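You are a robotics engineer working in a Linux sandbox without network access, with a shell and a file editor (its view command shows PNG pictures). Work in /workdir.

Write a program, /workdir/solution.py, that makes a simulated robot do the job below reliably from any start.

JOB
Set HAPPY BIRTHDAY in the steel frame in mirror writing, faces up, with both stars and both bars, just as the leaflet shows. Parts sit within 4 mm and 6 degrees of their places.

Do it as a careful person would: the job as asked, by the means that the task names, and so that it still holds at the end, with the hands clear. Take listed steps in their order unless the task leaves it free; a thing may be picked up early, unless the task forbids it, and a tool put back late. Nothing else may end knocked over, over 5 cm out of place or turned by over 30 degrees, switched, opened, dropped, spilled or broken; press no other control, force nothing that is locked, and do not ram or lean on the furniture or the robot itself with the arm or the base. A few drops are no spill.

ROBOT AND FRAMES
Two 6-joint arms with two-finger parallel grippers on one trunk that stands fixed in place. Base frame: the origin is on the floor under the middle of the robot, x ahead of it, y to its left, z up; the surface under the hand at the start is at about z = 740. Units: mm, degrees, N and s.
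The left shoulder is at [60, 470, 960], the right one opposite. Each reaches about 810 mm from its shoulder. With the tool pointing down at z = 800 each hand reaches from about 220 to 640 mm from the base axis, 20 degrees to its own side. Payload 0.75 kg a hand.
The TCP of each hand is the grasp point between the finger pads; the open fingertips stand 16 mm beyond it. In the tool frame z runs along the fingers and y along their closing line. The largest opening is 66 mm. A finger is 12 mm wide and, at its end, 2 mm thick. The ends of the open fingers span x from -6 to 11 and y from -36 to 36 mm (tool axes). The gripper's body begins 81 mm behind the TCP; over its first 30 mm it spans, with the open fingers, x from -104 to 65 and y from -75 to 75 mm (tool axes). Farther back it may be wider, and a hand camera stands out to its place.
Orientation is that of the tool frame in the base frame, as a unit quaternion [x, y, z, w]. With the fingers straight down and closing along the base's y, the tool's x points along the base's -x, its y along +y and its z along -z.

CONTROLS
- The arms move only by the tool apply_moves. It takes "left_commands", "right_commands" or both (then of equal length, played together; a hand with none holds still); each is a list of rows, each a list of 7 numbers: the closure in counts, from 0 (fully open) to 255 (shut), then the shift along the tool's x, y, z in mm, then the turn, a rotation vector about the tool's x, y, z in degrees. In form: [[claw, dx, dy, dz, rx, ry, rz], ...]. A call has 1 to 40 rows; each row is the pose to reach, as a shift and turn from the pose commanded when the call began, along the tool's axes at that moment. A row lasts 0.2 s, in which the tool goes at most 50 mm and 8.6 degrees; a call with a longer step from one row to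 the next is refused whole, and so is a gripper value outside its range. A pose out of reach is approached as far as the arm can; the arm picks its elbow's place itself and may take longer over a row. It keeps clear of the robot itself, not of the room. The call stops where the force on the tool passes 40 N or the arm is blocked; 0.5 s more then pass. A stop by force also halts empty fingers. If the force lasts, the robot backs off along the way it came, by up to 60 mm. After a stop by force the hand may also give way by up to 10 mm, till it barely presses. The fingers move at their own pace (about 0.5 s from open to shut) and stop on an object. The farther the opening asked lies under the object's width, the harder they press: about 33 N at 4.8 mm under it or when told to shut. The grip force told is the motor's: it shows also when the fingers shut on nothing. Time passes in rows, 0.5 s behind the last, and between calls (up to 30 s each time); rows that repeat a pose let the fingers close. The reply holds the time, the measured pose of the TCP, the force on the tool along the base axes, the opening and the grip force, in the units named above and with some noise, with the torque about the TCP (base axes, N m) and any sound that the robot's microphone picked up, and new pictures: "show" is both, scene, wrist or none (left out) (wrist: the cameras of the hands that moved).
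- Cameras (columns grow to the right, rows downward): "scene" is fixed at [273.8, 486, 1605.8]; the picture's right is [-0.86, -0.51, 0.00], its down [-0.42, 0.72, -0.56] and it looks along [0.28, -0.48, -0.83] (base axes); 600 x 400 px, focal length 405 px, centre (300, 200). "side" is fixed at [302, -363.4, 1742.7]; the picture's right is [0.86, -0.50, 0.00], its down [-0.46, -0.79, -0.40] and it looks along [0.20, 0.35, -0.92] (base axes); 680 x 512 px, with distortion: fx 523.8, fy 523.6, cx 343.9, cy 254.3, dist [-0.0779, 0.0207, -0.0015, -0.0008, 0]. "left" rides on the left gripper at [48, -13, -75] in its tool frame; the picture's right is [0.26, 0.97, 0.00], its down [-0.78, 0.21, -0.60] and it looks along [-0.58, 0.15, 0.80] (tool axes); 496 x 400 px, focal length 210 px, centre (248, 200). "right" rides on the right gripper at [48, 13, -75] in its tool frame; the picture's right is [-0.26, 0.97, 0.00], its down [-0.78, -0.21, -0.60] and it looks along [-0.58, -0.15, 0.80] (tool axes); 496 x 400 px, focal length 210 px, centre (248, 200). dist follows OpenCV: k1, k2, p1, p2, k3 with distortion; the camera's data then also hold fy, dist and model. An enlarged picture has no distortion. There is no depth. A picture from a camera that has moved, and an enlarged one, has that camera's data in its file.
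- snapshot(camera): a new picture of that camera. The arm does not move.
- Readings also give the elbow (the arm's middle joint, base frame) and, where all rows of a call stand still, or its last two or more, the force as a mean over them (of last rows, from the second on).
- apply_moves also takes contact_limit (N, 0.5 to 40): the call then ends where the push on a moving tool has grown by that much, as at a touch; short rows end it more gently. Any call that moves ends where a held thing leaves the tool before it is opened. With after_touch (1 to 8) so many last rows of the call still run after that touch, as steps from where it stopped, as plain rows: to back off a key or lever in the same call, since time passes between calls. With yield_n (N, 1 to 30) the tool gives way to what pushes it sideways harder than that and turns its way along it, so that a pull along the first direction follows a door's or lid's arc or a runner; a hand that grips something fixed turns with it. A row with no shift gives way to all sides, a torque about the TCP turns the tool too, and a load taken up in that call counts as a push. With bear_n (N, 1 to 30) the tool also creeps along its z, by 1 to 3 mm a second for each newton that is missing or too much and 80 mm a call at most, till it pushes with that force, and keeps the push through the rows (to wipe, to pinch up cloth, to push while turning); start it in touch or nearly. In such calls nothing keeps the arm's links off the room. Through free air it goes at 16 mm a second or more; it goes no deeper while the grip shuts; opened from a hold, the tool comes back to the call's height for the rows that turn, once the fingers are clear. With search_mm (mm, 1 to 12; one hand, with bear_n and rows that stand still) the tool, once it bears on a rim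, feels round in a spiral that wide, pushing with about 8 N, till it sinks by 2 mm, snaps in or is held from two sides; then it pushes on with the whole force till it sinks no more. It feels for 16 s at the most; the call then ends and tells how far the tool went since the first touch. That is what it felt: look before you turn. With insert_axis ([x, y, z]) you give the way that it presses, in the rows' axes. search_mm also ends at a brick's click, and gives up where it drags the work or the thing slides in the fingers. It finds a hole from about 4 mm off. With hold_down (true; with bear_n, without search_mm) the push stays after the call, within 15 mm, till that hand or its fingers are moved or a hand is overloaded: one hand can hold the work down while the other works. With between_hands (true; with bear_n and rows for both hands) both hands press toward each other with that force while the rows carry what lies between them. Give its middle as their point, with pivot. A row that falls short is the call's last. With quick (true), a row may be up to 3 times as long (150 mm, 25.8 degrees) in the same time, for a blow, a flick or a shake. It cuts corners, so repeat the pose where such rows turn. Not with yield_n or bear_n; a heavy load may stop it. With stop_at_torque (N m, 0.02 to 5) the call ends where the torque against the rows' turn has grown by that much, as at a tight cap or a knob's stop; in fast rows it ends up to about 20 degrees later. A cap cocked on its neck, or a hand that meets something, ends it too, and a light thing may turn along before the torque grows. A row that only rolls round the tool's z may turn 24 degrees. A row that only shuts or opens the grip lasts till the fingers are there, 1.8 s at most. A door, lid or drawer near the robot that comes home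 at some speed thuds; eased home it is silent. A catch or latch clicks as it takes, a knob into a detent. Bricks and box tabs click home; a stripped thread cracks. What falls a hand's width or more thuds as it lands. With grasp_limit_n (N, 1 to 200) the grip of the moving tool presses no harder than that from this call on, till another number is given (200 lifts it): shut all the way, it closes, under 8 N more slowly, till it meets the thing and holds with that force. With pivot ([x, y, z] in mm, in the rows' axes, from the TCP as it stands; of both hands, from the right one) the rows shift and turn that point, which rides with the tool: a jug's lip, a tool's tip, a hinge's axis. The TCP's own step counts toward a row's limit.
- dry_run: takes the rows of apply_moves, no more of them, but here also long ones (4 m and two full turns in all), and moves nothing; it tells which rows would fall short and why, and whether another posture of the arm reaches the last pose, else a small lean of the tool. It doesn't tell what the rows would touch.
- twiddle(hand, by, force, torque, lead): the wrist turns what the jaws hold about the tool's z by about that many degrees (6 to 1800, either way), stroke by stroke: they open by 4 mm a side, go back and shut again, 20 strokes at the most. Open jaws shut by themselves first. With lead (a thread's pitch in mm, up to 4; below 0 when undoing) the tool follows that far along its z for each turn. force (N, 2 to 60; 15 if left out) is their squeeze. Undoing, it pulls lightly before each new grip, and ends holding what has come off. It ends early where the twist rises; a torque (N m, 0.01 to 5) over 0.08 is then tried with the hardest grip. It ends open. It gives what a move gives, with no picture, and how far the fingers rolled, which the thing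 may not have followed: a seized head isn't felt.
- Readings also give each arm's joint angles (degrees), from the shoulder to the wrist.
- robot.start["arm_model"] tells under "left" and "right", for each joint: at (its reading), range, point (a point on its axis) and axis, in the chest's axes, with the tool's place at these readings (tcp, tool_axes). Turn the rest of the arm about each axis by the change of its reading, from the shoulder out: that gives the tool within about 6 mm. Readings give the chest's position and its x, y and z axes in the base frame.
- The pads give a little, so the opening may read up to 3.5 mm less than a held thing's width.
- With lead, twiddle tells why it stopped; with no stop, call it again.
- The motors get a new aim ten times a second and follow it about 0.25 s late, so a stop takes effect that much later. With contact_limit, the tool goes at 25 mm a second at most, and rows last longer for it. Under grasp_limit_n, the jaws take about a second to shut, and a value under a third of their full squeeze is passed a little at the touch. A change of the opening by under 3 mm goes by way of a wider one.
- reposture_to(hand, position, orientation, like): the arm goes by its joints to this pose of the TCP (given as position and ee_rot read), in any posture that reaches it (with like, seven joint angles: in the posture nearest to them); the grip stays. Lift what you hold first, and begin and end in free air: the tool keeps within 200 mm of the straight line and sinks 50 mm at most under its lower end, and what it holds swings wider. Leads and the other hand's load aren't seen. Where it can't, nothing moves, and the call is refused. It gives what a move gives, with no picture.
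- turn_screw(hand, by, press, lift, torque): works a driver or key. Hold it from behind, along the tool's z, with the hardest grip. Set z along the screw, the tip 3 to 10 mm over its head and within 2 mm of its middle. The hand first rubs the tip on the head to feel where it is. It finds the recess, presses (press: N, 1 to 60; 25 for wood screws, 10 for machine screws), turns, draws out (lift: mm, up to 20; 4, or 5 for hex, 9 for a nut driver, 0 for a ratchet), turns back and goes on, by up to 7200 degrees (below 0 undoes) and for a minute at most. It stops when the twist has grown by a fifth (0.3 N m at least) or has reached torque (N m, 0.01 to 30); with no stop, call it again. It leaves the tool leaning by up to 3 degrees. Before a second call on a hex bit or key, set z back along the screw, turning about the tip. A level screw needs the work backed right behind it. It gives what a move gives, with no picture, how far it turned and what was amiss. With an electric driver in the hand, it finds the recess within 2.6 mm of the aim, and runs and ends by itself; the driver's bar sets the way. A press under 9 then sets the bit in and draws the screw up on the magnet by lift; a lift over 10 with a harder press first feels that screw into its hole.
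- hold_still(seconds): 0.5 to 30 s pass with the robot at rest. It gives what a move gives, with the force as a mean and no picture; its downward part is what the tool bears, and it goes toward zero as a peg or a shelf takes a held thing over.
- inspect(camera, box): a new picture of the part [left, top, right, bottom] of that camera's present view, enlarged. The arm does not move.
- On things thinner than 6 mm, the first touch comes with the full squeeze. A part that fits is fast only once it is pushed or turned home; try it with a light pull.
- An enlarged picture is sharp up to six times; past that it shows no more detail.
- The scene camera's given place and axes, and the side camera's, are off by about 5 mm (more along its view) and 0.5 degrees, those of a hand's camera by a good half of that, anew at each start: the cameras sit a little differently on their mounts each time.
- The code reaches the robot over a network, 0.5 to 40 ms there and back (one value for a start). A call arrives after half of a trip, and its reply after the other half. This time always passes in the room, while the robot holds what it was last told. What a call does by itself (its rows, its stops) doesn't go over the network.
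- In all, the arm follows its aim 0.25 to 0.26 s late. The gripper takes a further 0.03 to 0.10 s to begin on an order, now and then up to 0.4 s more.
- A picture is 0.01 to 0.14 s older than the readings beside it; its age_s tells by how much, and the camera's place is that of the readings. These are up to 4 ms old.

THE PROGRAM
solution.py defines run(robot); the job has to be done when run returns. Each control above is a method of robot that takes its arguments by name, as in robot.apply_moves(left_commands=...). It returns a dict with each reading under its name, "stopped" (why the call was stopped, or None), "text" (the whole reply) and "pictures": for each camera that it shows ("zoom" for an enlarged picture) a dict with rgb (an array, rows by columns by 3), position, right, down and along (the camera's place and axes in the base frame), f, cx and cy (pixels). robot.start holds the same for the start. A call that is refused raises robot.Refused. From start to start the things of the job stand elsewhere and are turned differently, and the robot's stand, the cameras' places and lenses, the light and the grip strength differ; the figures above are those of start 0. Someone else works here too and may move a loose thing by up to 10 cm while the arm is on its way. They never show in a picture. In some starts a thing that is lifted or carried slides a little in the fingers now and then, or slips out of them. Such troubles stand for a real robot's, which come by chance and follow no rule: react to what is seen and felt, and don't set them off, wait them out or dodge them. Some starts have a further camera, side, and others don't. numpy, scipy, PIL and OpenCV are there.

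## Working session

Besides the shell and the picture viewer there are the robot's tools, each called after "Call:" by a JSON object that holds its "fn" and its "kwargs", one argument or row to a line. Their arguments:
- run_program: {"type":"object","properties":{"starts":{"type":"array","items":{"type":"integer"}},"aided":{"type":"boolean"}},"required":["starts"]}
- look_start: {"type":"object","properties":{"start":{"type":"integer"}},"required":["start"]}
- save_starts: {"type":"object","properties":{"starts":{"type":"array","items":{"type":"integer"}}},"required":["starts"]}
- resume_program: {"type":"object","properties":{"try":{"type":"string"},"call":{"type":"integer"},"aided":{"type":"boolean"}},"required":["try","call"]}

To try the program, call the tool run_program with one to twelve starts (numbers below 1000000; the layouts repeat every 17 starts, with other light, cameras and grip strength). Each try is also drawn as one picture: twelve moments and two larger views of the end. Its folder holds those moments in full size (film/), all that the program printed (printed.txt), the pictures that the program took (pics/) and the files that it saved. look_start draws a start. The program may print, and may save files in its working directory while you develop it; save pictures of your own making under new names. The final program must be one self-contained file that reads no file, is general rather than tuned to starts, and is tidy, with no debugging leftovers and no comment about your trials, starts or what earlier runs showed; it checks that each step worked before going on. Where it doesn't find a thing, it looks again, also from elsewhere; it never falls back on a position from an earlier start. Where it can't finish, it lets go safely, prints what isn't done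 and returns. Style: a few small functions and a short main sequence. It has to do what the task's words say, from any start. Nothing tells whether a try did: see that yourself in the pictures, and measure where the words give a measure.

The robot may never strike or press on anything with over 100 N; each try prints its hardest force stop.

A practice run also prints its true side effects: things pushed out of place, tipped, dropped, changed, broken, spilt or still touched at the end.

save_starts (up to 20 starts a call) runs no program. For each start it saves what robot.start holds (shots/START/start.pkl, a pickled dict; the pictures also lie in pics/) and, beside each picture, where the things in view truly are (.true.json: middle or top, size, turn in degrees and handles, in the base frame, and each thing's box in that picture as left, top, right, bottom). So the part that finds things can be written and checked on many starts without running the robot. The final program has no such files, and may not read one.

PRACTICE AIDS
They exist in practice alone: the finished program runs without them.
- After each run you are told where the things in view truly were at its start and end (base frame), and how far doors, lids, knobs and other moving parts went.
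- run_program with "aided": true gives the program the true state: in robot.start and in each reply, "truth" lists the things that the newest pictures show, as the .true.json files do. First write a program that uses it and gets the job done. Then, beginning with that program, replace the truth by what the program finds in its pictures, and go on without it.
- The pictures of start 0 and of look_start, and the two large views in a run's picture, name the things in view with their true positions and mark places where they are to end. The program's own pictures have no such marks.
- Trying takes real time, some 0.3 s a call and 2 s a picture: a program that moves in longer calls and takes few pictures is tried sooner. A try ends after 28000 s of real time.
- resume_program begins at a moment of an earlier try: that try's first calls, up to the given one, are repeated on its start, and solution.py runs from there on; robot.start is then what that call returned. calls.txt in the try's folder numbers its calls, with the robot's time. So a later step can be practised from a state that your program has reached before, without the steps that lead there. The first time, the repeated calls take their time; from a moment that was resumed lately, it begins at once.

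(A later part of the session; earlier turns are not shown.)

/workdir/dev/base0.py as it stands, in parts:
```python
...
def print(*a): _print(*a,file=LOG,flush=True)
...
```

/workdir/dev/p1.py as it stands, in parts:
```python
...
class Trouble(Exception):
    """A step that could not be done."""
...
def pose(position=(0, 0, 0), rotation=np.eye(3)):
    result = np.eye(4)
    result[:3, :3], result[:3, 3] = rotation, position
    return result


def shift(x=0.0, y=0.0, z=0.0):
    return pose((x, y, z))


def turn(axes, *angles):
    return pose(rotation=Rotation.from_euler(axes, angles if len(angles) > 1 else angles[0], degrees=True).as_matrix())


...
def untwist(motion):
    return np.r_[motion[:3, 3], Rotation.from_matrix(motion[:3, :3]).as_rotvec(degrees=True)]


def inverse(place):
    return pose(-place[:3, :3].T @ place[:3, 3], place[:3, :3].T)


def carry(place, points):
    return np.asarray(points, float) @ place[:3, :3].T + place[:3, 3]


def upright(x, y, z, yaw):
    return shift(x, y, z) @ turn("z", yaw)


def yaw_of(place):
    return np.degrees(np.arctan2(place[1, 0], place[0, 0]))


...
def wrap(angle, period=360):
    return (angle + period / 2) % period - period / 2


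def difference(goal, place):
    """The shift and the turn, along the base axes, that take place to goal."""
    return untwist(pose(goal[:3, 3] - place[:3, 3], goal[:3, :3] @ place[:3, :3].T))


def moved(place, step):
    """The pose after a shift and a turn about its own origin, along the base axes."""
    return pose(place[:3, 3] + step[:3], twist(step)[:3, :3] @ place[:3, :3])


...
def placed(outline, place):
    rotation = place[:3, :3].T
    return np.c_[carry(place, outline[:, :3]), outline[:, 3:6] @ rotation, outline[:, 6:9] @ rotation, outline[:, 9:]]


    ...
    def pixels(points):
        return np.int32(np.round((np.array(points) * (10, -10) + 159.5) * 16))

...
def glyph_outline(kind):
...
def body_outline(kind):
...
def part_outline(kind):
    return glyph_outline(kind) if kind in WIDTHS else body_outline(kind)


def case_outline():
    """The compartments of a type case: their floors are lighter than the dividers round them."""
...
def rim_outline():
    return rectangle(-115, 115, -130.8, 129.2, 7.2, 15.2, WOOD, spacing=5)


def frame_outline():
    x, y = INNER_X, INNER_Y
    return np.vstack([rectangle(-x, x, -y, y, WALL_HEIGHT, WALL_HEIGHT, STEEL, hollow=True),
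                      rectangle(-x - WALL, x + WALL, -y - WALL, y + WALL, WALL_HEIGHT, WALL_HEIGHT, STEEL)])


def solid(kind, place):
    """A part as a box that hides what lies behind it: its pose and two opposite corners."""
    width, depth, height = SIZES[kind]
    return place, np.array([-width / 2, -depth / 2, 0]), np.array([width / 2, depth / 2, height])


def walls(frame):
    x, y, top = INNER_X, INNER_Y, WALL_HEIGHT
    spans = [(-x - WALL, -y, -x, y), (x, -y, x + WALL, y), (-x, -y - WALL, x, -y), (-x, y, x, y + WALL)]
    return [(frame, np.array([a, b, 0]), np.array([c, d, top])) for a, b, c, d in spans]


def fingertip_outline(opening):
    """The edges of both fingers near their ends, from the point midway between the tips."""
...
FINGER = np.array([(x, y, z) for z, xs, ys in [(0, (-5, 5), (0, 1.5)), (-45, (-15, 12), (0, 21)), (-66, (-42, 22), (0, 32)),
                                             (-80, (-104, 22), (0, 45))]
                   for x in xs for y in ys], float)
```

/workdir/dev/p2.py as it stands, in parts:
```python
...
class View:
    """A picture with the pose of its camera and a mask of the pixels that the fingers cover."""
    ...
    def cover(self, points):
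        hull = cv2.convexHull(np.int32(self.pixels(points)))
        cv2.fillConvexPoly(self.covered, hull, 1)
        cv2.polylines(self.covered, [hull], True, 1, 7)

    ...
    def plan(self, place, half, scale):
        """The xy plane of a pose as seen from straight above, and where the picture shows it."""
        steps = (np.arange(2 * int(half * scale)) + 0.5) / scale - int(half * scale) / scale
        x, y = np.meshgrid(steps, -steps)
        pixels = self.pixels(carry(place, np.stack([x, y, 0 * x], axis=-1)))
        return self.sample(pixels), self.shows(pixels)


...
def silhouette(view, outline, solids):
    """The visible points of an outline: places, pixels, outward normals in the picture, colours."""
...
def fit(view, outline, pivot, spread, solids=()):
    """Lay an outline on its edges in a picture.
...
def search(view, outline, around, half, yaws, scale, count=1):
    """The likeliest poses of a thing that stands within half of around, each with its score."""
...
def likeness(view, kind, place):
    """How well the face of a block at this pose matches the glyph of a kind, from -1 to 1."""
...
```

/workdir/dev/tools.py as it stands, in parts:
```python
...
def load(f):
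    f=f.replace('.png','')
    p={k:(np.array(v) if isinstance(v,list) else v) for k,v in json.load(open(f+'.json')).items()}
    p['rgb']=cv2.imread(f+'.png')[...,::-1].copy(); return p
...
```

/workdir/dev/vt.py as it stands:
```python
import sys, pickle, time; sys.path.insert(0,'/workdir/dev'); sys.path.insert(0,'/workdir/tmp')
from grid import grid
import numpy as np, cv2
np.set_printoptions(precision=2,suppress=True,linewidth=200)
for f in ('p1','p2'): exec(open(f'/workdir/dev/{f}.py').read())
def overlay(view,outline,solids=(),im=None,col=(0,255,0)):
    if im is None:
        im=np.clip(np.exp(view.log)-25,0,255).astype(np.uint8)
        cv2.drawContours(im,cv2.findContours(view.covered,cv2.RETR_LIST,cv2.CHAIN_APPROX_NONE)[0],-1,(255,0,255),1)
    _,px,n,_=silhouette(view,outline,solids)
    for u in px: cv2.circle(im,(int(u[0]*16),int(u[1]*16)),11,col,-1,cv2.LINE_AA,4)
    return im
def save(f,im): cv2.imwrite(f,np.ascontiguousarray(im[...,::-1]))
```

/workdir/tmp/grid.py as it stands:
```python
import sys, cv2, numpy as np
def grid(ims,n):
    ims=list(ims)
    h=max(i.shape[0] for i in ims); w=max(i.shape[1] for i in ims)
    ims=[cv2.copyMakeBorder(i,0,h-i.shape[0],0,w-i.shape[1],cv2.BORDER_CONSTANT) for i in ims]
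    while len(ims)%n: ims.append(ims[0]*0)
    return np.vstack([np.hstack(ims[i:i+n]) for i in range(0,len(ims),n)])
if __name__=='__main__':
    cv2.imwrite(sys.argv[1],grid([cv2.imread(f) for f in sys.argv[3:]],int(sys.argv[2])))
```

```bash
cd /workdir; python3 - <<'E'
import pickle,json
s=pickle.load(open('shots/3/start.pkl','rb'))
print(s['arm_model']['right'])
E
cat runs/004_start16/log.txt 2>/dev/null | cut -c1-260 | tail -30; ls runs/004_start16; cat runs/004_start16/printed.txt | cut -c1-260 | tail -20
```

```text
{'at': [54.27, 27.39, 0.0, 62.38, 0.03, 91.62, 53.88], 'range': [[-175.0, 175.0], [-104.0, 70.0], [0.0, 0.0], [2.0, 178.0], [-175.0, 175.0], [-105.0, 126.0], [-175.0, 175.0]], 'point': [[60.0, -470.0, -48.1], [60.0, -470.0, 0.0], [60.0, -470.0, 0.0], [171.5, -315.0, 239.0], [288.3, -152.7, 239.7], [346.7, -71.5, 240.1], [345.1, -73.5, 135.4]], 'axis': [[0.0, 0.0, 1.0], [-0.8118, 0.584, 0.0], [0.0, 0.0, 0.0], [-0.8118, 0.584, 0.0], [0.5839, 0.8118, 0.0039], [-0.8118, 0.584, 0.0006], [-0.0148, -0.0195, -0.9997]], 'slides': [False, False, False, False, False, False, False], 'tcp': [343.8, -75.4, 40.4], 'tool_axes': [[-0.9999, -0.0059, 0.0141], [-0.0062, 0.9998, -0.0195], [-0.014, -0.0195, -0.9997]]}
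 right cmd [ 450. -150.  900.] err [-3.7  1.   3.1] rot [0.48 0.04 0.87] F [-4.6, -3.5, 0.4] w 66.0 0.0 J [39.6, 32.5, 0.0, 72.7, 0.4, 74.5, 118.6] None t 3.0 2.6
[[-0.16  0.98 -0.06]
 [ 0.93  0.17  0.34]
 [ 0.34  0.   -0.94]]
 right cmd [556.13 -90.65 830.  ] err [-4.73  3.55 -1.  ] rot [-0.34  0.41  0.13] F [-10.6, -7.1, -0.1] w 45.1 0.1 J [32.1, 64.5, 0.0, 29.0, 18.8, 79.8, 109.7] None t 4.3 2.56
 right cmd [556.13 -90.65 790.  ] err [-1.03  6.55  5.3 ] rot [ 0.48 -0.32  0.48] F [1.5, 2.5, 2.4] w 45.1 0.1 J [32.1, 67.5, 0.0, 29.6, 19.4, 75.5, 107.8] None t 5.3 1.49
 right cmd [556.13 -90.65 768.  ] err [-1.83  5.95  2.8 ] rot [0.29 0.01 0.38] F [-3.4, -2.4, 1.8] w 45.1 0.0 J [32.1, 69.4, 0.0, 30.5, 19.6, 73.2, 107.1] None t 6.8 2.22
 right cmd [556.13 -90.65 768.  ] err [-2.73  5.65  0.1 ] rot [ 0.57  0.47 -0.2 ] F [3.3, 2.3, 3.9] w 14.7 33.1 J [31.9, 69.6, 0.0, 30.7, 20.1, 73.0, 107.3] None t 8.4 2.27
 right cmd [521.13 -82.65 768.  ] err [18.27 -7.75  1.3 ] rot [ 1.29 -1.53 -2.14] F [18.8, 9.7, -2.4] w 14.6 32.5 J [32.5, 60.5, 0.0, 49.0, 21.0, 61.5, 105.6] None t 9.7 1.4
 right cmd [486.13 -74.65 768.  ] err [ 31.17 -21.45   2.1 ] rot [ 0.99 -1.93 -3.76] F [20.3, 7.6, 0.0] w 14.7 32.7 J [33.5, 54.5, 0.0, 61.0, 21.5, 54.9, 105.8] None t 11.1 1.79
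 right cmd [451.13 -66.65 768.  ] err [ 43.97 -30.55   2.9 ] rot [ 0.91 -2.27 -5.14] F [21.6, 4.4, -0.4] w 14.7 33.2 J [34.9, 50.0, 0.0, 69.8, 22.0, 49.6, 106.7] None t 12.4 1.28
 right cmd [416.13 -58.65 768.  ] err [ 55.47 -36.05   3.6 ] rot [ 0.93 -2.52 -6.5 ] F [22.0, 2.1, 0.6] w 14.8 32.8 J [36.8, 46.4, 0.0, 77.0, 22.6, 45.1, 108.3] None t 13.7 1.33
 right cmd [381.13 -50.65 768.  ] err [ 61.47 -36.85   3.7 ] rot [ 0.86 -2.63 -7.34] F [22.5, -0.6, -0.1] w 15.2 32.9 J [39.6, 43.2, 0.0, 83.5, 23.1, 40.7, 110.4] None t 15.0 1.28
 right cmd [346.13 -42.65 768.  ] err [ 75.27 -40.25   3.1 ] rot [ 0.81 -2.01 -8.06] F [-6.8, -3.9, -0.1] w 15.1 33.0 J [41.6, 41.4, 0.0, 87.4, 23.6, 38.6, 112.3] stopped in row 4 (right hand): the arm was blocked; the commanded pose is now the measured one t 
 right cmd [346.13 -42.65 768.  ] err [ 77.27 -39.95   4.  ] rot [ 0.84 -2.56 -7.74] F [-4.8, -3.4, 0.8] w 45.0 0.1 J [41.6, 41.4, 0.0, 87.0, 23.1, 38.6, 112.3] None t 18.0 0.96
 right cmd [346.13 -42.65 848.  ] err [ 72.07 -44.45  -8.2 ] rot [-0.04 -1.82 -7.68] F [-0.8, -0.6, -3.4] w 45.0 0.1 J [41.6, 33.4, 0.0, 86.5, 19.3, 47.5, 117.3] None t 19.1 1.88
calls.txt
film
film.png
log.txt
pics
printed.txt
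solution.py
```

```bash
cd /workdir; cat > dev/p3.py <<'E'
# ---------------------------------------------------------------- arms

SIDES = {"left": 1, "right": -1}
LOWEST, HIGHEST = np.array([-170, -100, -86, -170, 5, -174]), np.array([170, 69.5, 84, 170, 124, 174])
FRICTION = np.array([0.73, 1.4, 1.05, 0.48, 0.6, 0.95])  # how far a joint's aim turns back before it follows
WIDEST = 66.0


def arm_pose(side, joints):
    return (shift(60, 470 * SIDES[side], 960) @ turn("ZY", *joints[:2]) @ shift(60, 0, 300) @ turn("y", joints[2])
            @ shift(300) @ turn("XYX", *joints[3:]) @ turn("y", 90) @ shift(z=200))


def arm_joints(side, tool):
    """The joint angles for a pose of the tool; out of reach, those of the stretched arm."""
    x, y, z = carry(tool, (0, 0, -200)) - (60, 470 * SIDES[side], 960)
    upper, span = np.hypot(60, 300), np.linalg.norm([x, y, z])
    rise = np.arctan2(z, np.hypot(x, y))
    near, far = np.arccos(np.clip([(span ** 2 + 3600) / (2 * upper * span), (span ** 2 - 3600) / (600 * span)], -1, 1))
    waist, shoulder, slope = np.degrees([np.arctan2(y, x), np.arctan2(300, 60) - rise - near, far - rise])
    wrist = inverse(turn("ZY", waist, slope)) @ tool @ turn("y", -90)
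    return np.r_[waist, shoulder, slope - shoulder, Rotation.from_matrix(wrist[:3, :3]).as_euler("XYX", degrees=True)]


def pointing(heading, pitch=0.0, roll=0.0):
    """Fingers down. At heading 0 they close along y, and the camera sits towards -x."""
    return turn("z", heading) @ turn("y", 180) @ turn("yx", pitch, roll)


def between(start, end, pace):
    """Poses along a straight line, at most pace apart and slowing down towards the end."""
    step = difference(end, start)
    rows = max(np.linalg.norm(step[:3]) / pace, np.linalg.norm(step[3:]) / 5.5, 0.5)
    count = int(np.ceil(rows + 0.5))
    shares = np.r_[np.arange(1, count) / (count - 0.6), 1.0]
    return [moved(start, step * share) for share in shares]


class Hand:
    """One arm. Poses are true ones, of the point midway between the fingertips unless said otherwise."""

    def __init__(self, robot, side):
        self.robot, self.side, self.sign = robot, side, SIDES[side]
        self.note(robot.start)
        self.command, self.opening = self.reading, WIDEST
        self.way, self.lag = np.zeros(6), np.zeros(6)
        self.aim = self.joints
        self.tips, self.tips_known = shift(3, 0, 14), False
        self.bias, self.biases = np.zeros(6), {}

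    def note(self, reply):
        rotation = Rotation.from_quat(reply[self.side + "_ee_rot"]).as_matrix()
        self.reading, self.width = pose(reply[self.side + "_position"], rotation), reply[self.side + "_width"]
        self.joints = arm_joints(self.side, self.reading)
        self.picture = (reply.get("pictures") or {}).get(self.side)
        self.force = np.array(reply[self.side + "_wrist_force"])  # DEV
        self.clock = reply["clock"]  # DEV

    @property
    def place(self):
        return moved(self.reading, self.bias) @ self.tips

    def joints_for(self, place):
        return arm_joints(self.side, moved(place @ inverse(self.tips), -self.bias))

    def reaches(self, place, margin=2.0):
        joints = self.joints_for(place)
        return bool(np.all(joints > LOWEST + margin) and np.all(joints < HIGHEST - margin))

    def send(self, commands, look=False, **options):
        """Play commanded poses of the tool. Tells whether they ran to their end."""
        claw = float(np.clip(255 * (1 - self.opening / WIDEST), 0, 255))
        for first in range(0, len(commands), 40):
            batch = commands[first:first + 40]
            rows = [[claw, *map(float, untwist(inverse(self.command) @ command))] for command in batch]
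            show = "wrist" if look and first + 40 >= len(commands) else "none"
            reply = self.robot.apply_moves(**{self.side + "_commands": rows}, show=show, **options)
            self.note(reply)
            self.command = batch[-1]
            if reply["stopped"]:
                log("  STOPPED", reply["stopped"])  # DEV
                self.command, self.aim = self.reading, self.joints
                self.way, self.lag = np.zeros(6), np.zeros(6)
                return False
        return True

    def follow(self, course, free=True, look=False):
        """Run through joint angles, each led by its friction. A free run also learns how they lag."""
        commands = []
        for joints in course:
            step = joints - self.aim
            way = np.where(abs(step) > 0.03, np.sign(step), self.way)
            change = (self.way - way) * FRICTION / 2
            self.way, self.lag = way, self.lag + change
            if not commands and change.any():
                commands.append(self.aim - self.lag)
            self.aim = np.where(abs(step) > 0.03, joints, self.aim)
            commands.append(self.aim - self.lag)
        commands = np.clip(commands + commands[-1:], LOWEST, HIGHEST)
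        done = self.send([arm_pose(self.side, joints) for joints in commands], look)
        if done and free:
            log("    ", self.side, "miss", difference(self.reading, arm_pose(self.side, self.aim)), "dq", self.joints - self.aim, "way", self.way, "t", self.clock)  # DEV
            self.aim, self.lag = self.joints, self.joints - commands[-1]
        return done

    def go(self, *places, pace=30.0, free=True, look=False):
        start, course = moved(arm_pose(self.side, self.aim), self.bias) @ self.tips, []
        for end in places:
            course += between(start, end, pace)
            start = end
        return self.follow([self.joints_for(place) for place in course], free, look)

    def settle(self, goal, sideways=0.7, height=0.9, look=False):
        """Work off what a move has left over. The wrist alone moves more finely than the whole arm."""
        for _ in range(6):
            miss = difference(goal, self.place)
            off = np.hypot(*miss[:2])
            if off < sideways and abs(miss[2]) < height and abs(miss[5]) < 0.8 and np.hypot(*miss[3:5]) < 2:
                break
            if off > 3.5 or abs(miss[2]) > height or np.hypot(*miss[3:5]) > 2:
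                self.go(goal)
                continue
            slopes = [difference(arm_pose(self.side, self.joints + 0.01 * nudge) @ self.tips, self.reading @ self.tips)
                      for nudge in np.eye(6)[3:]]
            step = np.linalg.solve(100 * np.array(slopes).T[[0, 1, 5]], miss[[0, 1, 5]])
            self.follow([self.joints + np.r_[0, 0, 0, step]])
        log("   settled", _, difference(goal, self.place))  # DEV

    def grip(self, opening, **options):
        self.opening = opening
        self.send([self.command] * 2, **options)

    def view(self, around=None, size=50.0):
        """The present picture of the hand's camera, or an enlarged one of size round a point."""
        if self.picture is None:
            self.note(self.robot.snapshot(camera=self.side))
        correction, picture = moved(self.reading, self.bias) @ inverse(self.reading), self.picture
        if around is not None:
            picture = enlarged(self.robot, self.side, View(picture, correction), around, size)
        view = View(picture, correction)
        for side in (-1, 1):
            view.cover(carry(self.place, (FINGER + (0, self.width / 2, 0)) * (1, side, 1)))
        return view

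    def find_tips(self):
        """The camera sits a little differently each time, so see where the open fingertips lie for it."""
        view = self.view()
        view.covered[:] = 0
        outline = placed(fingertip_outline(self.width), self.place)
        motion, share = fit(view, outline, self.place, (3, 3, 3, 0.3, 0.3, 0.3))
        if share > 0.7:
            self.tips, self.tips_known = self.tips @ inverse(self.place) @ motion @ self.place, True
        log("tips", self.side, untwist(self.tips), share)  # DEV


def enlarged(robot, camera, view, around, size):
    rows, columns = view.covered.shape
    width = np.clip(size * view.focal / carry(inverse(view.eye), around)[2], columns / 6, columns)
    half = np.array([width, width * rows / columns]) / 2
    middle = np.clip(view.pixels(around), half, (columns, rows) - half)
    box = [int(value) for value in (*(middle - half), *(middle + half))]
    return robot.inspect(camera=camera, box=box)["pictures"]["zoom"]


E
cat > dev/devlog.py <<'E'
import time as _time, pickle as _pickle
np.set_printoptions(precision=2, suppress=True, linewidth=220)
_LOG = open("log.txt", "w")
_COUNT = [0]
def log(*a):
    print(*[round(float(x), 2) if isinstance(x, (float, np.floating)) else x for x in a], file=_LOG, flush=True)
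def show(tag, view, *outlines, solids=()):
    im = np.clip(np.exp(view.log) - 25, 0, 255).astype(np.uint8)
    cv2.drawContours(im, cv2.findContours(view.covered, cv2.RETR_LIST, cv2.CHAIN_APPROX_NONE)[0], -1, (255, 0, 255), 1)
    for o, col in zip(outlines, itertools.cycle([(0, 255, 0), (0, 255, 255), (255, 255, 0)])):
        for u in silhouette(view, o, solids)[1]:
            cv2.circle(im, (int(u[0] * 16), int(u[1] * 16)), 10, col, -1, cv2.LINE_AA, 4)
    _COUNT[0] += 1
    name = f"v{_COUNT[0]:03d}_{tag.replace('*', 'star')}"
    cv2.putText(im, name, (4, 14), 0, 0.5, (255, 255, 255), 1, cv2.LINE_AA)
    cv2.imwrite(name + ".jpg", np.ascontiguousarray(im[..., ::-1]), [1, 88])
    log("   [", name, "]")
def brief(place):
    return np.r_[place[:3, 3], Rotation.from_matrix(place[:3, :3]).as_euler("xyz", degrees=True)]


E
cat > dev/build.sh <<'E'
#!/bin/bash
# usage: build.sh dev [extra files] | build.sh final
cd /workdir/dev
mode=$1; shift
if [ "$mode" = final ]; then cat p1.py p2.py p3.py p4.py p5.py | grep -v '# DEV$' > ../solution.py
else cat p1.py devlog.py p2.py p3.py p4.py p5.py "$@" > ../solution.py; fi
python3 -m py_compile ../solution.py && wc -l ../solution.py
E
chmod +x dev/build.sh; tail -c 200 dev/p1.py | cat -A | tail -5
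```

```text
-5, 5), (0, 1.5)), (-45, (-15, 12), (0, 21)), (-66, (-42, 22), (0, 32)),$
                                             (-80, (-104, 22), (0, 45))]$
                   for x in xs for y in ys], float)$
$
$
```

```bash
cd /workdir; sed -i "s/for f in ('p1','p2'):/log=print\nfor f in ('p1','p2','p3'):/" dev/vt.py; cat > tmp/t3.py <<'E'
exec(open('/workdir/dev/vt.py').read())
import json
for i in range(17):
    th=json.load(open(f'/workdir/shots/{i}/pics/000_side.true.json'))['things']
    F=[t for t in th if 'frame' in t['name']][0]
    fr=upright(*F['centre'][:2],750,wrap(F['yaw']+90,180)-90)
    msg=f"{i} {F['centre'][:2]} {yaw_of(fr):.0f} "
    for side in('right','left'):
      for off in(0,30):
        for pitch in(20,30):
            for roll in range(0,50,2):
                s=SIDES[side]
                T=fr@shift(-s*off,-52.6,5)@pointing(90+90*s,pitch,s*roll)@shift(0,0,-14)
                q=arm_joints(side,T)
                if np.all(q>LOWEST+1.5) and np.all(q<HIGHEST-1.5): break
            msg+=f' {side[0]}{off}/{pitch}:{roll:2d}'
    print(msg)
print(arm_joints('right',arm_pose('right',[40,50,-30,20,70,100])))
E
python3 tmp/t3.py
```

```text
0 [589.0, -50.0] -60  r0/20: 8 r0/30: 8 r30/20: 8 r30/30:10 l0/20:48 l0/30:48 l30/20:48 l30/30: 8
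1 [575.0, -39.0] -110  r0/20: 0 r0/30: 0 r30/20: 0 r30/30: 0 l0/20:18 l0/30:16 l30/20:14 l30/30:14
2 [601.0, -66.0] -104  r0/20: 0 r0/30: 0 r30/20: 0 r30/30: 0 l0/20:34 l0/30:30 l30/20:26 l30/30:24
3 [513.0, -38.0] -88  r0/20: 0 r0/30: 0 r30/20: 0 r30/30: 0 l0/20: 0 l0/30: 0 l30/20: 0 l30/30: 0
4 [608.0, -59.0] -120  r0/20: 4 r0/30: 0 r30/20: 0 r30/30: 0 l0/20:34 l0/30:40 l30/20:32 l30/30:38
5 [592.0, -54.0] -58  r0/20: 8 r0/30:10 r30/20: 8 r30/30:12 l0/20:48 l0/30:48 l30/20:48 l30/30:48
6 [562.0, -64.0] -84  r0/20: 0 r0/30: 0 r30/20: 0 r30/30: 0 l0/20:30 l0/30:14 l30/20:14 l30/30: 2
7 [616.0, -41.0] -68  r0/20:12 r0/30:14 r30/20:12 r30/30:12 l0/20:48 l0/30:48 l30/20:48 l30/30:16
8 [529.0, -68.0] -99  r0/20: 0 r0/30: 0 r30/20: 0 r30/30: 0 l0/20:14 l0/30: 8 l30/20: 6 l30/30: 0
9 [597.0, -71.0] -87  r0/20: 0 r0/30: 0 r30/20: 0 r30/30: 0 l0/20:48 l0/30:34 l30/20:30 l30/30:18
10 [612.0, -52.0] -107  r0/20: 4 r0/30: 0 r30/20: 0 r30/30: 0 l0/20:32 l0/30:30 l30/20:26 l30/30:26
11 [560.0, -41.0] -63  r0/20: 0 r0/30: 0 r30/20: 0 r30/30: 0 l0/20:48 l0/30:10 l30/20:10 l30/30: 0
12 [597.0, -28.0] -94  r0/20: 6 r0/30: 0 r30/20: 0 r30/30: 0 l0/20:22 l0/30:16 l30/20:14 l30/30: 8
13 [559.0, -41.0] -95  r0/20: 0 r0/30: 0 r30/20: 0 r30/30: 0 l0/20:14 l0/30: 8 l30/20: 6 l30/30: 0
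14 [560.0, -65.0] -108  r0/20: 0 r0/30: 0 r30/20: 0 r30/30: 0 l0/20:20 l0/30:18 l30/20:16 l30/30:14
15 [565.0, -70.0] -82  r0/20: 0 r0/30: 0 r30/20: 0 r30/30: 0 l0/20:48 l0/30:20 l30/20:18 l30/30: 4
16 [603.0, -57.0] -80  r0/20: 4 r0/30: 2 r30/20: 0 r30/30: 0 l0/20:48 l0/30:38 l30/20:30 l30/30:14
[ 40.  50. -30.  20.  70. 100.]
```

```bash
cd /workdir; cat > dev/p4.py <<'E'
# ---------------------------------------------------------------- what lies on the table

class Holder:
    """A type case or the frame. It is what a hand's pose is corrected against."""

    def __init__(self, name, outline, rim, around, yaws):
        self.name, self.outline, self.rim, self.around, self.yaws = name, outline, rim, around, yaws
        self.place = None


class Part:
    """A block or a bar, with its pose in the axes of the holder that it lies in or near."""

    def __init__(self, kind, holder, place):
        self.kind, self.holder, self.is_set = kind, holder, False
        self.place = place

    @property
    def place(self):
        return self.holder.place @ self.local

    @place.setter
    def place(self, place):
        self.local = inverse(self.holder.place) @ place


class Bench:
    """The robot's two hands and what it knows of the things on the table."""

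    def __init__(self, robot):
        self.robot, self.parts = robot, []
        self.hands = {side: Hand(robot, side) for side in SIDES}
        self.frame = Holder("frame", frame_outline(), frame_outline(), upright(450, 0, FRAME_FLOOR, -90), range(-88, 90, 4))
        self.cases = {side: Holder(side + " case", case_outline(), rim_outline(), upright(520, 270 * sign, CASE_FLOOR, -90),
                                   range(-45, 46, 3)) for side, sign in SIDES.items()}

    def solids(self, but=None):
        boxes = [solid(part.kind, part.place) for part in self.parts if part is not but]
        return boxes + (walls(self.frame.place) if self.frame.place is not None else [])

    def overviews(self):
        """Views of the whole table, from ever other places."""
        fixed = [name for name in ("scene", "side") if name in self.robot.start["pictures"]]
        for x, y, z, heading in ((320, 430, 960, 25), (330, 200, 1020, 0), (400, 330, 1000, 60)):
            for hand in self.hands.values():
                hand.withdraw(shift(x, y * hand.sign, z) @ pointing(heading * hand.sign))
            yield [View(self.robot.snapshot(camera=name)["pictures"][name]) for name in fixed]
            yield [hand.view() for hand in self.hands.values()]

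    def locate(self, holder, views=None):
        """Find a holder roughly."""
        for views in itertools.chain([views] if views else [], self.overviews()):
            found = [search(view, holder.rim, holder.around, 250, holder.yaws, 0.3)[0] for view in views]
            place, score = max(found, key=lambda item: item[1])
            log("locate", holder.name, brief(place), score)  # DEV
            if score > 0.6:
                holder.place = place
                return
        raise Trouble(f"the {holder.name} was not found")

    def align(self, hand, holder, extra=()):
        """Correct the hand's pose by how it sees the holder. Tells whether the holder was there."""
        before, spread = hand.bias, (2.5, 2.5, 2, 1, 1, 1) if holder in hand.biases else (8, 8, 6, 3, 3, 3)
        for spread in (spread, (1.5, 1.5, 1.5, 0.7, 0.7, 0.7)):
            outline = placed(holder.outline, holder.place)
            motion, share = fit(hand.view(), outline, hand.place, spread, [*self.solids(), *extra])
            hand.bias = difference(inverse(motion) @ moved(hand.reading, hand.bias), hand.reading)
        log("  align", hand.side, holder.name, hand.bias, share)  # DEV
        show(holder.name[:5], hand.view(), outline, solids=[*self.solids(), *extra])  # DEV
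        if share < 0.7:
            hand.bias = before
            return False
        hand.biases[holder] = hand.bias
        return True

    def visit(self, hand, holder, local):
        """Take the hand to a pose over a holder and align it there, wherever the holder has got to."""
        for attempt in range(6):
            hand.travel(holder, holder.place @ local)
            if not hand.tips_known:
                hand.find_tips()
            if holder in hand.biases and self.align(hand, holder):
                return
            expected = holder.place
            holder.place = search(hand.view(), holder.rim, expected, 130, range(-30, 31, 3), 0.3)[0][0]
            hand.biases.pop(holder, None)
            if not self.align(hand, holder):
                holder.place = expected
                self.locate(holder)
            elif np.linalg.norm(holder.place[:2, 3] - expected[:2, 3]) < 25:
                return
        raise Trouble(f"the {hand.side} hand does not see the {holder.name}")

    def read(self, view, holder, around, half, yaws):
        """Add the blocks that a view shows near a pose, each as the kind that it is most like."""
        seen = []
        for kind in WIDTHS:
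            for place, score in search(view, glyph_outline(kind), around, half, yaws, 1.2, 3):
                if score > 0.45 and view.plan(place @ shift(z=BODY), 15, 1)[1].all():
                    seen.append((likeness(view, kind, place) + 0.3 * score, kind, place))
        for score, kind, place in sorted(seen, key=lambda item: -item[0]):
            if score > 0.85 and all(np.linalg.norm(part.place[:2, 3] - place[:2, 3]) > 14 for part in self.parts):
                self.parts.append(Part(kind, holder, place))
                log("  read", kind, brief(self.parts[-1].local), score)  # DEV

    def spot_bars(self, view, holder, around, half, yaws):
        for kind in {"brown", "blue"} - {part.kind for part in self.parts}:
            place, score = search(view, body_outline(kind), around, half, yaws, 0.7)[0]
            motion, share = fit(view, placed(body_outline(kind), place), place, (2, 2, 0, 0, 0, 2))
            log("  bar", kind, brief(inverse(holder.place) @ motion @ place), score, share)  # DEV
            if score > 0.55 and share > 0.8:
                self.parts.append(Part(kind, holder, motion @ place))

    def take_stock(self, hand):
        case = self.cases[hand.side]
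        for y in (-60, 0, 70):
            self.visit(hand, case, shift(hand.sign * 10, y - 20, 135) @ pointing(90 + 90 * hand.sign, 20))
            middle = case.place @ shift(0, y)
            view = hand.view(middle[:3, 3], 270)
            show("stock", view)  # DEV
            self.read(view, case, middle, 100, (-8, 0, 8))
        self.spot_bars(hand.view(), case, case.place @ shift(0, 90), 40, range(-12, 13, 3))


E
python3 - <<'E'
s=open('/workdir/dev/p3.py').read()
s=s.replace('''    def settle(self, goal, sideways''','''    def travel(self, holder, goal, pace=35.0):
        """Go to a pose over a holder, by a way that stays above what stands on the table."""
        self.bias = self.biases.get(holder, self.bias)
        start, height = self.place, min(max(self.place[2, 3], CLEAR), max(goal[2, 3], CLEAR))
        stops = [shift(z=height - place[2, 3]) @ place for place in (start, goal) if place[2, 3] < height - 4]
        self.go(*stops, goal, pace=pace, look=True)

    def withdraw(self, goal):
        self.go(shift(z=max(0.0, CLEAR + 40 - self.place[2, 3])) @ self.place, goal, pace=35)

    def settle(self, goal, sideways''')
s=s.replace("WIDEST = 66.0\n","WIDEST = 66.0\nCLEAR = TABLE + 58  # fingertips at this height carry a block over everything\n")
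open('/workdir/dev/p3.py','w').write(s)
E
cat > dev/p5.py <<'E'
# ---------------------------------------------------------------- the job

ROWS = {"far": "*YPPAH*", "near": "YADHTRIB"}
BITE = 8.5  # how far the fingertips reach down a block


def within_reach(hand, place, grip):
    """The grip on a thing, leaning forward no more than the arm needs to reach it from above."""
    for lean in range(0, 32, 2):
        grasp = place @ grip(lean)
        if hand.reaches(grasp) and hand.reaches(shift(z=35) @ grasp):
            return grip(lean)
    raise Trouble("a part lies out of reach")


def fetch_frame(bench):
    """Pinch the frame's near wall and draw the frame out from between the cases."""
    hand, frame = bench.hands["right"], bench.frame

    def grip(lean):
        return shift(0, -INNER_Y - WALL / 2, WALL_HEIGHT - 9) @ pointing(0, 20, -lean)

    hand.opening = 66
    bench.visit(hand, frame, shift(z=90) @ within_reach(hand, frame.place, grip))
    hand.opening = 42
    bench.visit(hand, frame, shift(z=35) @ within_reach(hand, frame.place, grip))
    grasp = frame.place @ within_reach(hand, frame.place, grip)
    hand.go(grasp, pace=15)
    hand.settle(grasp, 2, 1.5)
    hand.grip(0, grasp_limit_n=200)
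    log("pinch", hand.width)  # DEV
    lane = np.mean([case.place[1, 3] for case in bench.cases.values()])
    height, goal, aim = hand.place[2, 3], np.array([265.0, lane]), hand.place[:2, 3]
    held = inverse(hand.place) @ frame.place
    for _ in range(30):
        here = hand.place[:2, 3]
        if here[0] < goal[0] + 8:
            break
        ahead = np.array([max(here[0] - 90, goal[0] - 30), lane]) - here
        lead = aim - here + ahead * min(1, 30 / np.linalg.norm(ahead), (here[0] - goal[0]) / np.linalg.norm(ahead))
        aim = here + lead * min(1, 95 / np.linalg.norm(lead))
        yaw = -90 + (yaw_of(frame.place) + 90) * np.exp((here[0] - grasp[0, 3]) / 120)
        end = within_reach(hand, upright(*aim, height + 12, yaw), lambda lean: pointing(0, 20, -lean))
        if not hand.go(upright(*aim, height + 12, yaw) @ end, pace=10, free=False):
            aim = hand.place[:2, 3]
        log("drag", aim, brief(hand.place), hand.width, hand.force)  # DEV
    for _ in range(2):
        hand.go(shift(z=height - hand.place[2, 3]) @ hand.place, free=False)
    hand.grip(42)
    frame.place = upright(*hand.place[:2, 3], FRAME_FLOOR, -90) @ shift(0, INNER_Y + WALL / 2)
    hand.biases.pop(frame)
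    hand.opening = 66
    bench.visit(hand, frame, shift(0, -20, 100) @ pointing(0, 15))
    log("frame at", brief(frame.place))  # DEV


def grip_on(kind, hand, lean=0.0):
    """The pose of the fingertips in the axes of a part that they hold."""
    if kind == "blue":
        return shift(z=KNOB_TOP - 13) @ pointing(90, -10 - lean)
    along = -hand.sign * (18 if kind == "brown" else 1.5)
    bite = 7 if kind == "brown" else BITE
    return shift(along, 0, SIZES[kind][2] - bite) @ pointing(90 + 90 * hand.sign, 15, hand.sign * lean)


def measure(view, kind, place, spread, solids=()):
    """The pose of a part that is expected at place, and how sure that is."""
    pivot = place @ shift(z=SIZES[kind][2])
    motion, share = fit(view, placed(part_outline(kind), place), pivot, spread, solids)
    show(kind, view, placed(part_outline(kind), motion @ place), solids=solids)  # DEV
    log("  measure", kind, untwist(inverse(pivot) @ motion @ pivot), share, likeness(view, kind, motion @ place) if kind in WIDTHS else "")  # DEV
    return motion @ place, share


def pick(bench, hand, part):
    kind = part.kind
    hand.opening = 44
    grip = within_reach(hand, part.place, lambda lean: grip_on(kind, hand, lean))
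    bench.visit(hand, part.holder, part.local @ shift(z=35) @ grip)
    part.place, share = measure(hand.view(), kind, part.place, (3, 3, 0, 0, 0, 4), bench.solids(but=part))
    grasp = part.place @ grip
    hand.go(grasp, pace=15)
    hand.settle(grasp, 1.2, 1.0)
    off = (inverse(part.place) @ hand.place)[:3, 3]
    hand.grip(0, grasp_limit_n=200)
    log("gripped", kind, hand.width, off)  # DEV
    bench.parts.remove(part)
    nominal = grip_on(kind, hand)
    if kind == "blue":
        return inverse(shift(z=off[2] - nominal[2, 3]) @ grip)
    return inverse(shift(off[0] - nominal[0, 3], 0, off[2] - nominal[2, 3]) @ nominal)


def lay(bench, hand, kind, held, x, y, toward, tight):
    frame = bench.frame
    start = shift(x - 4 * toward, y - (5 if kind == "blue" else 0))
    hand.travel(frame, frame.place @ start @ shift(z=32) @ inverse(held), pace=28)
    bench.align(hand, frame, [solid(kind, hand.place @ held)])
    view = hand.view(carry(hand.place @ held, (0, 0, BODY)), 60) if kind in WIDTHS else hand.view()
    place, share = measure(view, kind, hand.place @ held, (2, 1, 2, 1, 1, 1.5))
    held = inverse(hand.place) @ place

    def tips(local):
        return frame.place @ local @ inverse(held)

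    def where():
        return brief(inverse(frame.place) @ hand.place @ held)

    height = 16.5 if tight or kind not in WIDTHS else 5
    hand.settle(tips(start @ shift(z=28)), 1.5, 4)
    hand.go(tips(start @ shift(z=height)), pace=10)
    hand.settle(tips(start @ shift(z=height)))
    log("  lowered", where(), "for", x, y)  # DEV
    pressed = shift(x + 2.5 * toward, y + (6 if kind == "blue" else 0))
    if kind in WIDTHS:
        hand.go(tips(pressed @ shift(z=height)), pace=3, free=False)
    else:
        dip = shift(z=11) @ turn("y", 5 * toward)
        before = shift(x - 4 * toward, pressed[1, 3])
        hand.go(tips(before @ shift(z=height)), tips(before @ dip), tips(pressed @ dip), pace=3, free=False)
    log("  slid", where(), hand.force)  # DEV
    hand.go(tips(pressed @ shift(z=-1)), pace=5, free=False)
    log("  down", where(), hand.force)  # DEV
    hand.go(tips(shift(x + 0.5 * toward, y, -0.5)), free=False)
    hand.grip(hand.width + 7)
    place = hand.place @ held
    hand.go(shift(z=32) @ hand.place, pace=15, look=True)
    part = Part(kind, frame, frame.place @ shift(x, y))
    bench.parts.append(part)
    bench.align(hand, frame)
    part.place, share = measure(hand.view(), kind, part.place, (2, 2, 0, 0, 0, 3), bench.solids(but=part))
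    part.is_set = True
    log("SET", kind, brief(part.local), "for", x, y, "t", hand.clock)  # DEV
    return part


def fetch(bench, kind):
    part = next(part for part in bench.parts if part.kind == kind and not part.is_set)
    hand = bench.hands["left" if part.place[1, 3] > bench.frame.place[1, 3] else "right"]
    for other in bench.hands.values():
        if other is not hand and other.sign * other.place[1, 3] < 200:
            other.withdraw(shift(400, 330 * other.sign, 880) @ pointing(90 * other.sign, 15))
    return hand, pick(bench, hand, part)


def set_row(bench, kinds, y, toward):
    end = toward * INNER_X
    for index, kind in enumerate(kinds):
        hand, held = fetch(bench, kind)
        lay(bench, hand, kind, held, end - toward * (WIDTHS[kind] / 2 + 0.1), y, toward, index == len(kinds) - 1)
        end -= toward * WIDTHS[kind]


def push_bar(bench, hand, bar, y):
    frame = bench.frame
    grip = pointing(90 + 90 * hand.sign, 15)
    start = frame.place @ shift(0, bar.local[1, 3] - SIZES[bar.kind][1] / 2 - 12, 6) @ grip
    hand.opening = 1
    hand.go(shift(z=30) @ start, start, pace=15)
    hand.settle(start, 2, 1.5)
    hand.go(frame.place @ shift(0, y - SIZES[bar.kind][1] / 2 - 5 + 8, 6) @ grip, pace=4, free=False)
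    log("pushed", brief(inverse(frame.place) @ hand.place))  # DEV
    hand.go(start, shift(z=60) @ start, pace=15)
    hand.opening = 66
    bench.visit(hand, frame, shift(0, 0, 90) @ grip)
    bar.place, share = measure(hand.view(), bar.kind, frame.place @ shift(0, y), (1, 3, 0, 0, 0, 2), bench.solids(but=bar))


def run(robot):
    bench = Bench(robot)
    views = [View(robot.start["pictures"][name]) for name in ("scene", "side") if name in robot.start["pictures"]]
    for holder in (bench.frame, *bench.cases.values()):
        bench.locate(holder, views)
    for hand in bench.hands.values():
        bench.take_stock(hand)
    fetch_frame(bench)
    far = INNER_Y - DEPTH / 2
    set_row(bench, ROWS["far"], far - 2.8, -1)
    hand, held = fetch(bench, "brown")
    brown = INNER_Y - DEPTH - SIZES["brown"][1] / 2
    bar = lay(bench, hand, "brown", held, 0, brown - 14, 1, True)
    push_bar(bench, hand, bar, brown)
    near = far - DEPTH - SIZES["brown"][1]
    set_row(bench, ROWS["near"][::-1], near - 3.2, 1)
    hand, held = fetch(bench, "blue")
    lay(bench, hand, "blue", held, 0, near - DEPTH / 2 - SIZES["blue"][1] / 2, 1, True)
    for hand in bench.hands.values():
        hand.withdraw(shift(350, 350 * hand.sign, 900) @ pointing(90 * hand.sign, 15))
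E
dev/build.sh dev
```

```text
916 ../solution.py
```

Call:
{"fn": "run_program", "kwargs": {
  "starts": [16]
}}

```text
start 16: the program ran to its end; ended at 639 s after 419 calls; force stops 2, the hardest at 42 N; side effects: none; picture: runs/008_start16/film.png
truly, at the start (base frame, mm): steel type frame middle [603.0, -57.0, 751.0], turned -80.0 degrees; star ornament middle [468.0, -227.0, 760.0], turned -92.0 degrees; wood letter h middle [539.0, 152.0, 760.0], turned -90.0 degrees; wood letter a middle [602.0, 292.0, 760.0], turned -90.0 degrees; wood letter p middle [592.0, -232.0, 760.0], turned -92.0 degrees; wood letter p middle [589.0, -302.0, 760.0], turned -92.0 degrees; wood letter y middle [527.0, -299.0, 760.0], turned -92.0 degrees; star ornament middle [465.0, -297.0, 760.0], turned -92.0 degrees; wood letter b middle [601.0, 152.0, 760.0], turned -90.0 degrees; wood letter i middle [478.0, 222.0, 760.0], turned -90.0 degrees; wood letter r middle [586.0, -372.0, 760.0], turned -92.0 degrees; wood letter t middle [530.0, -229.0, 760.0], turned -92.0 degrees; wood letter h middle [478.0, 292.0, 760.0], turned -90.0 degrees; wood letter d middle [540.0, 292.0, 760.0], turned -90.0 degrees; wood letter a middle [602.0, 222.0, 760.0], turned -90.0 degrees; wood letter y middle [524.0, -369.0, 760.0], turned -92.0 degrees
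truly, at the end (base frame, mm): steel type frame middle [312.0, -36.0, 751.0], turned -87.0 degrees; star ornament middle [290.0, -14.0, 761.0], turned -50.0 degrees; wood letter h middle [297.0, -44.0, 761.0], turned -82.0 degrees; wood letter a middle [335.0, 6.0, 759.0], turned -145.0 degrees; wood letter p middle [333.0, -40.0, 761.0], turned -52.0 degrees; wood letter p middle [346.0, -59.0, 761.0], turned -87.0 degrees; wood letter y middle [305.0, 29.0, 761.0], turned -88.0 degrees; star ornament middle [321.0, -153.0, 753.0], turned 129.0 degrees; wood letter b middle [302.0, -106.0, 761.0], turned -87.0 degrees; wood letter i middle [305.0, -90.0, 761.0], turned -87.0 degrees; wood letter r middle [301.0, -67.0, 761.0], turned -74.0 degrees; wood letter t middle [490.0, -215.0, 763.0], turned -94.0 degrees; wood letter h middle [348.0, -102.0, 761.0], turned -87.0 degrees; wood letter d middle [221.0, -45.0, 753.0], turned 12.0 degrees; wood letter a middle [345.0, -80.0, 759.0], turned -87.0 degrees; wood letter y middle [319.0, -24.0, 761.0], turned -52.0 degrees
```

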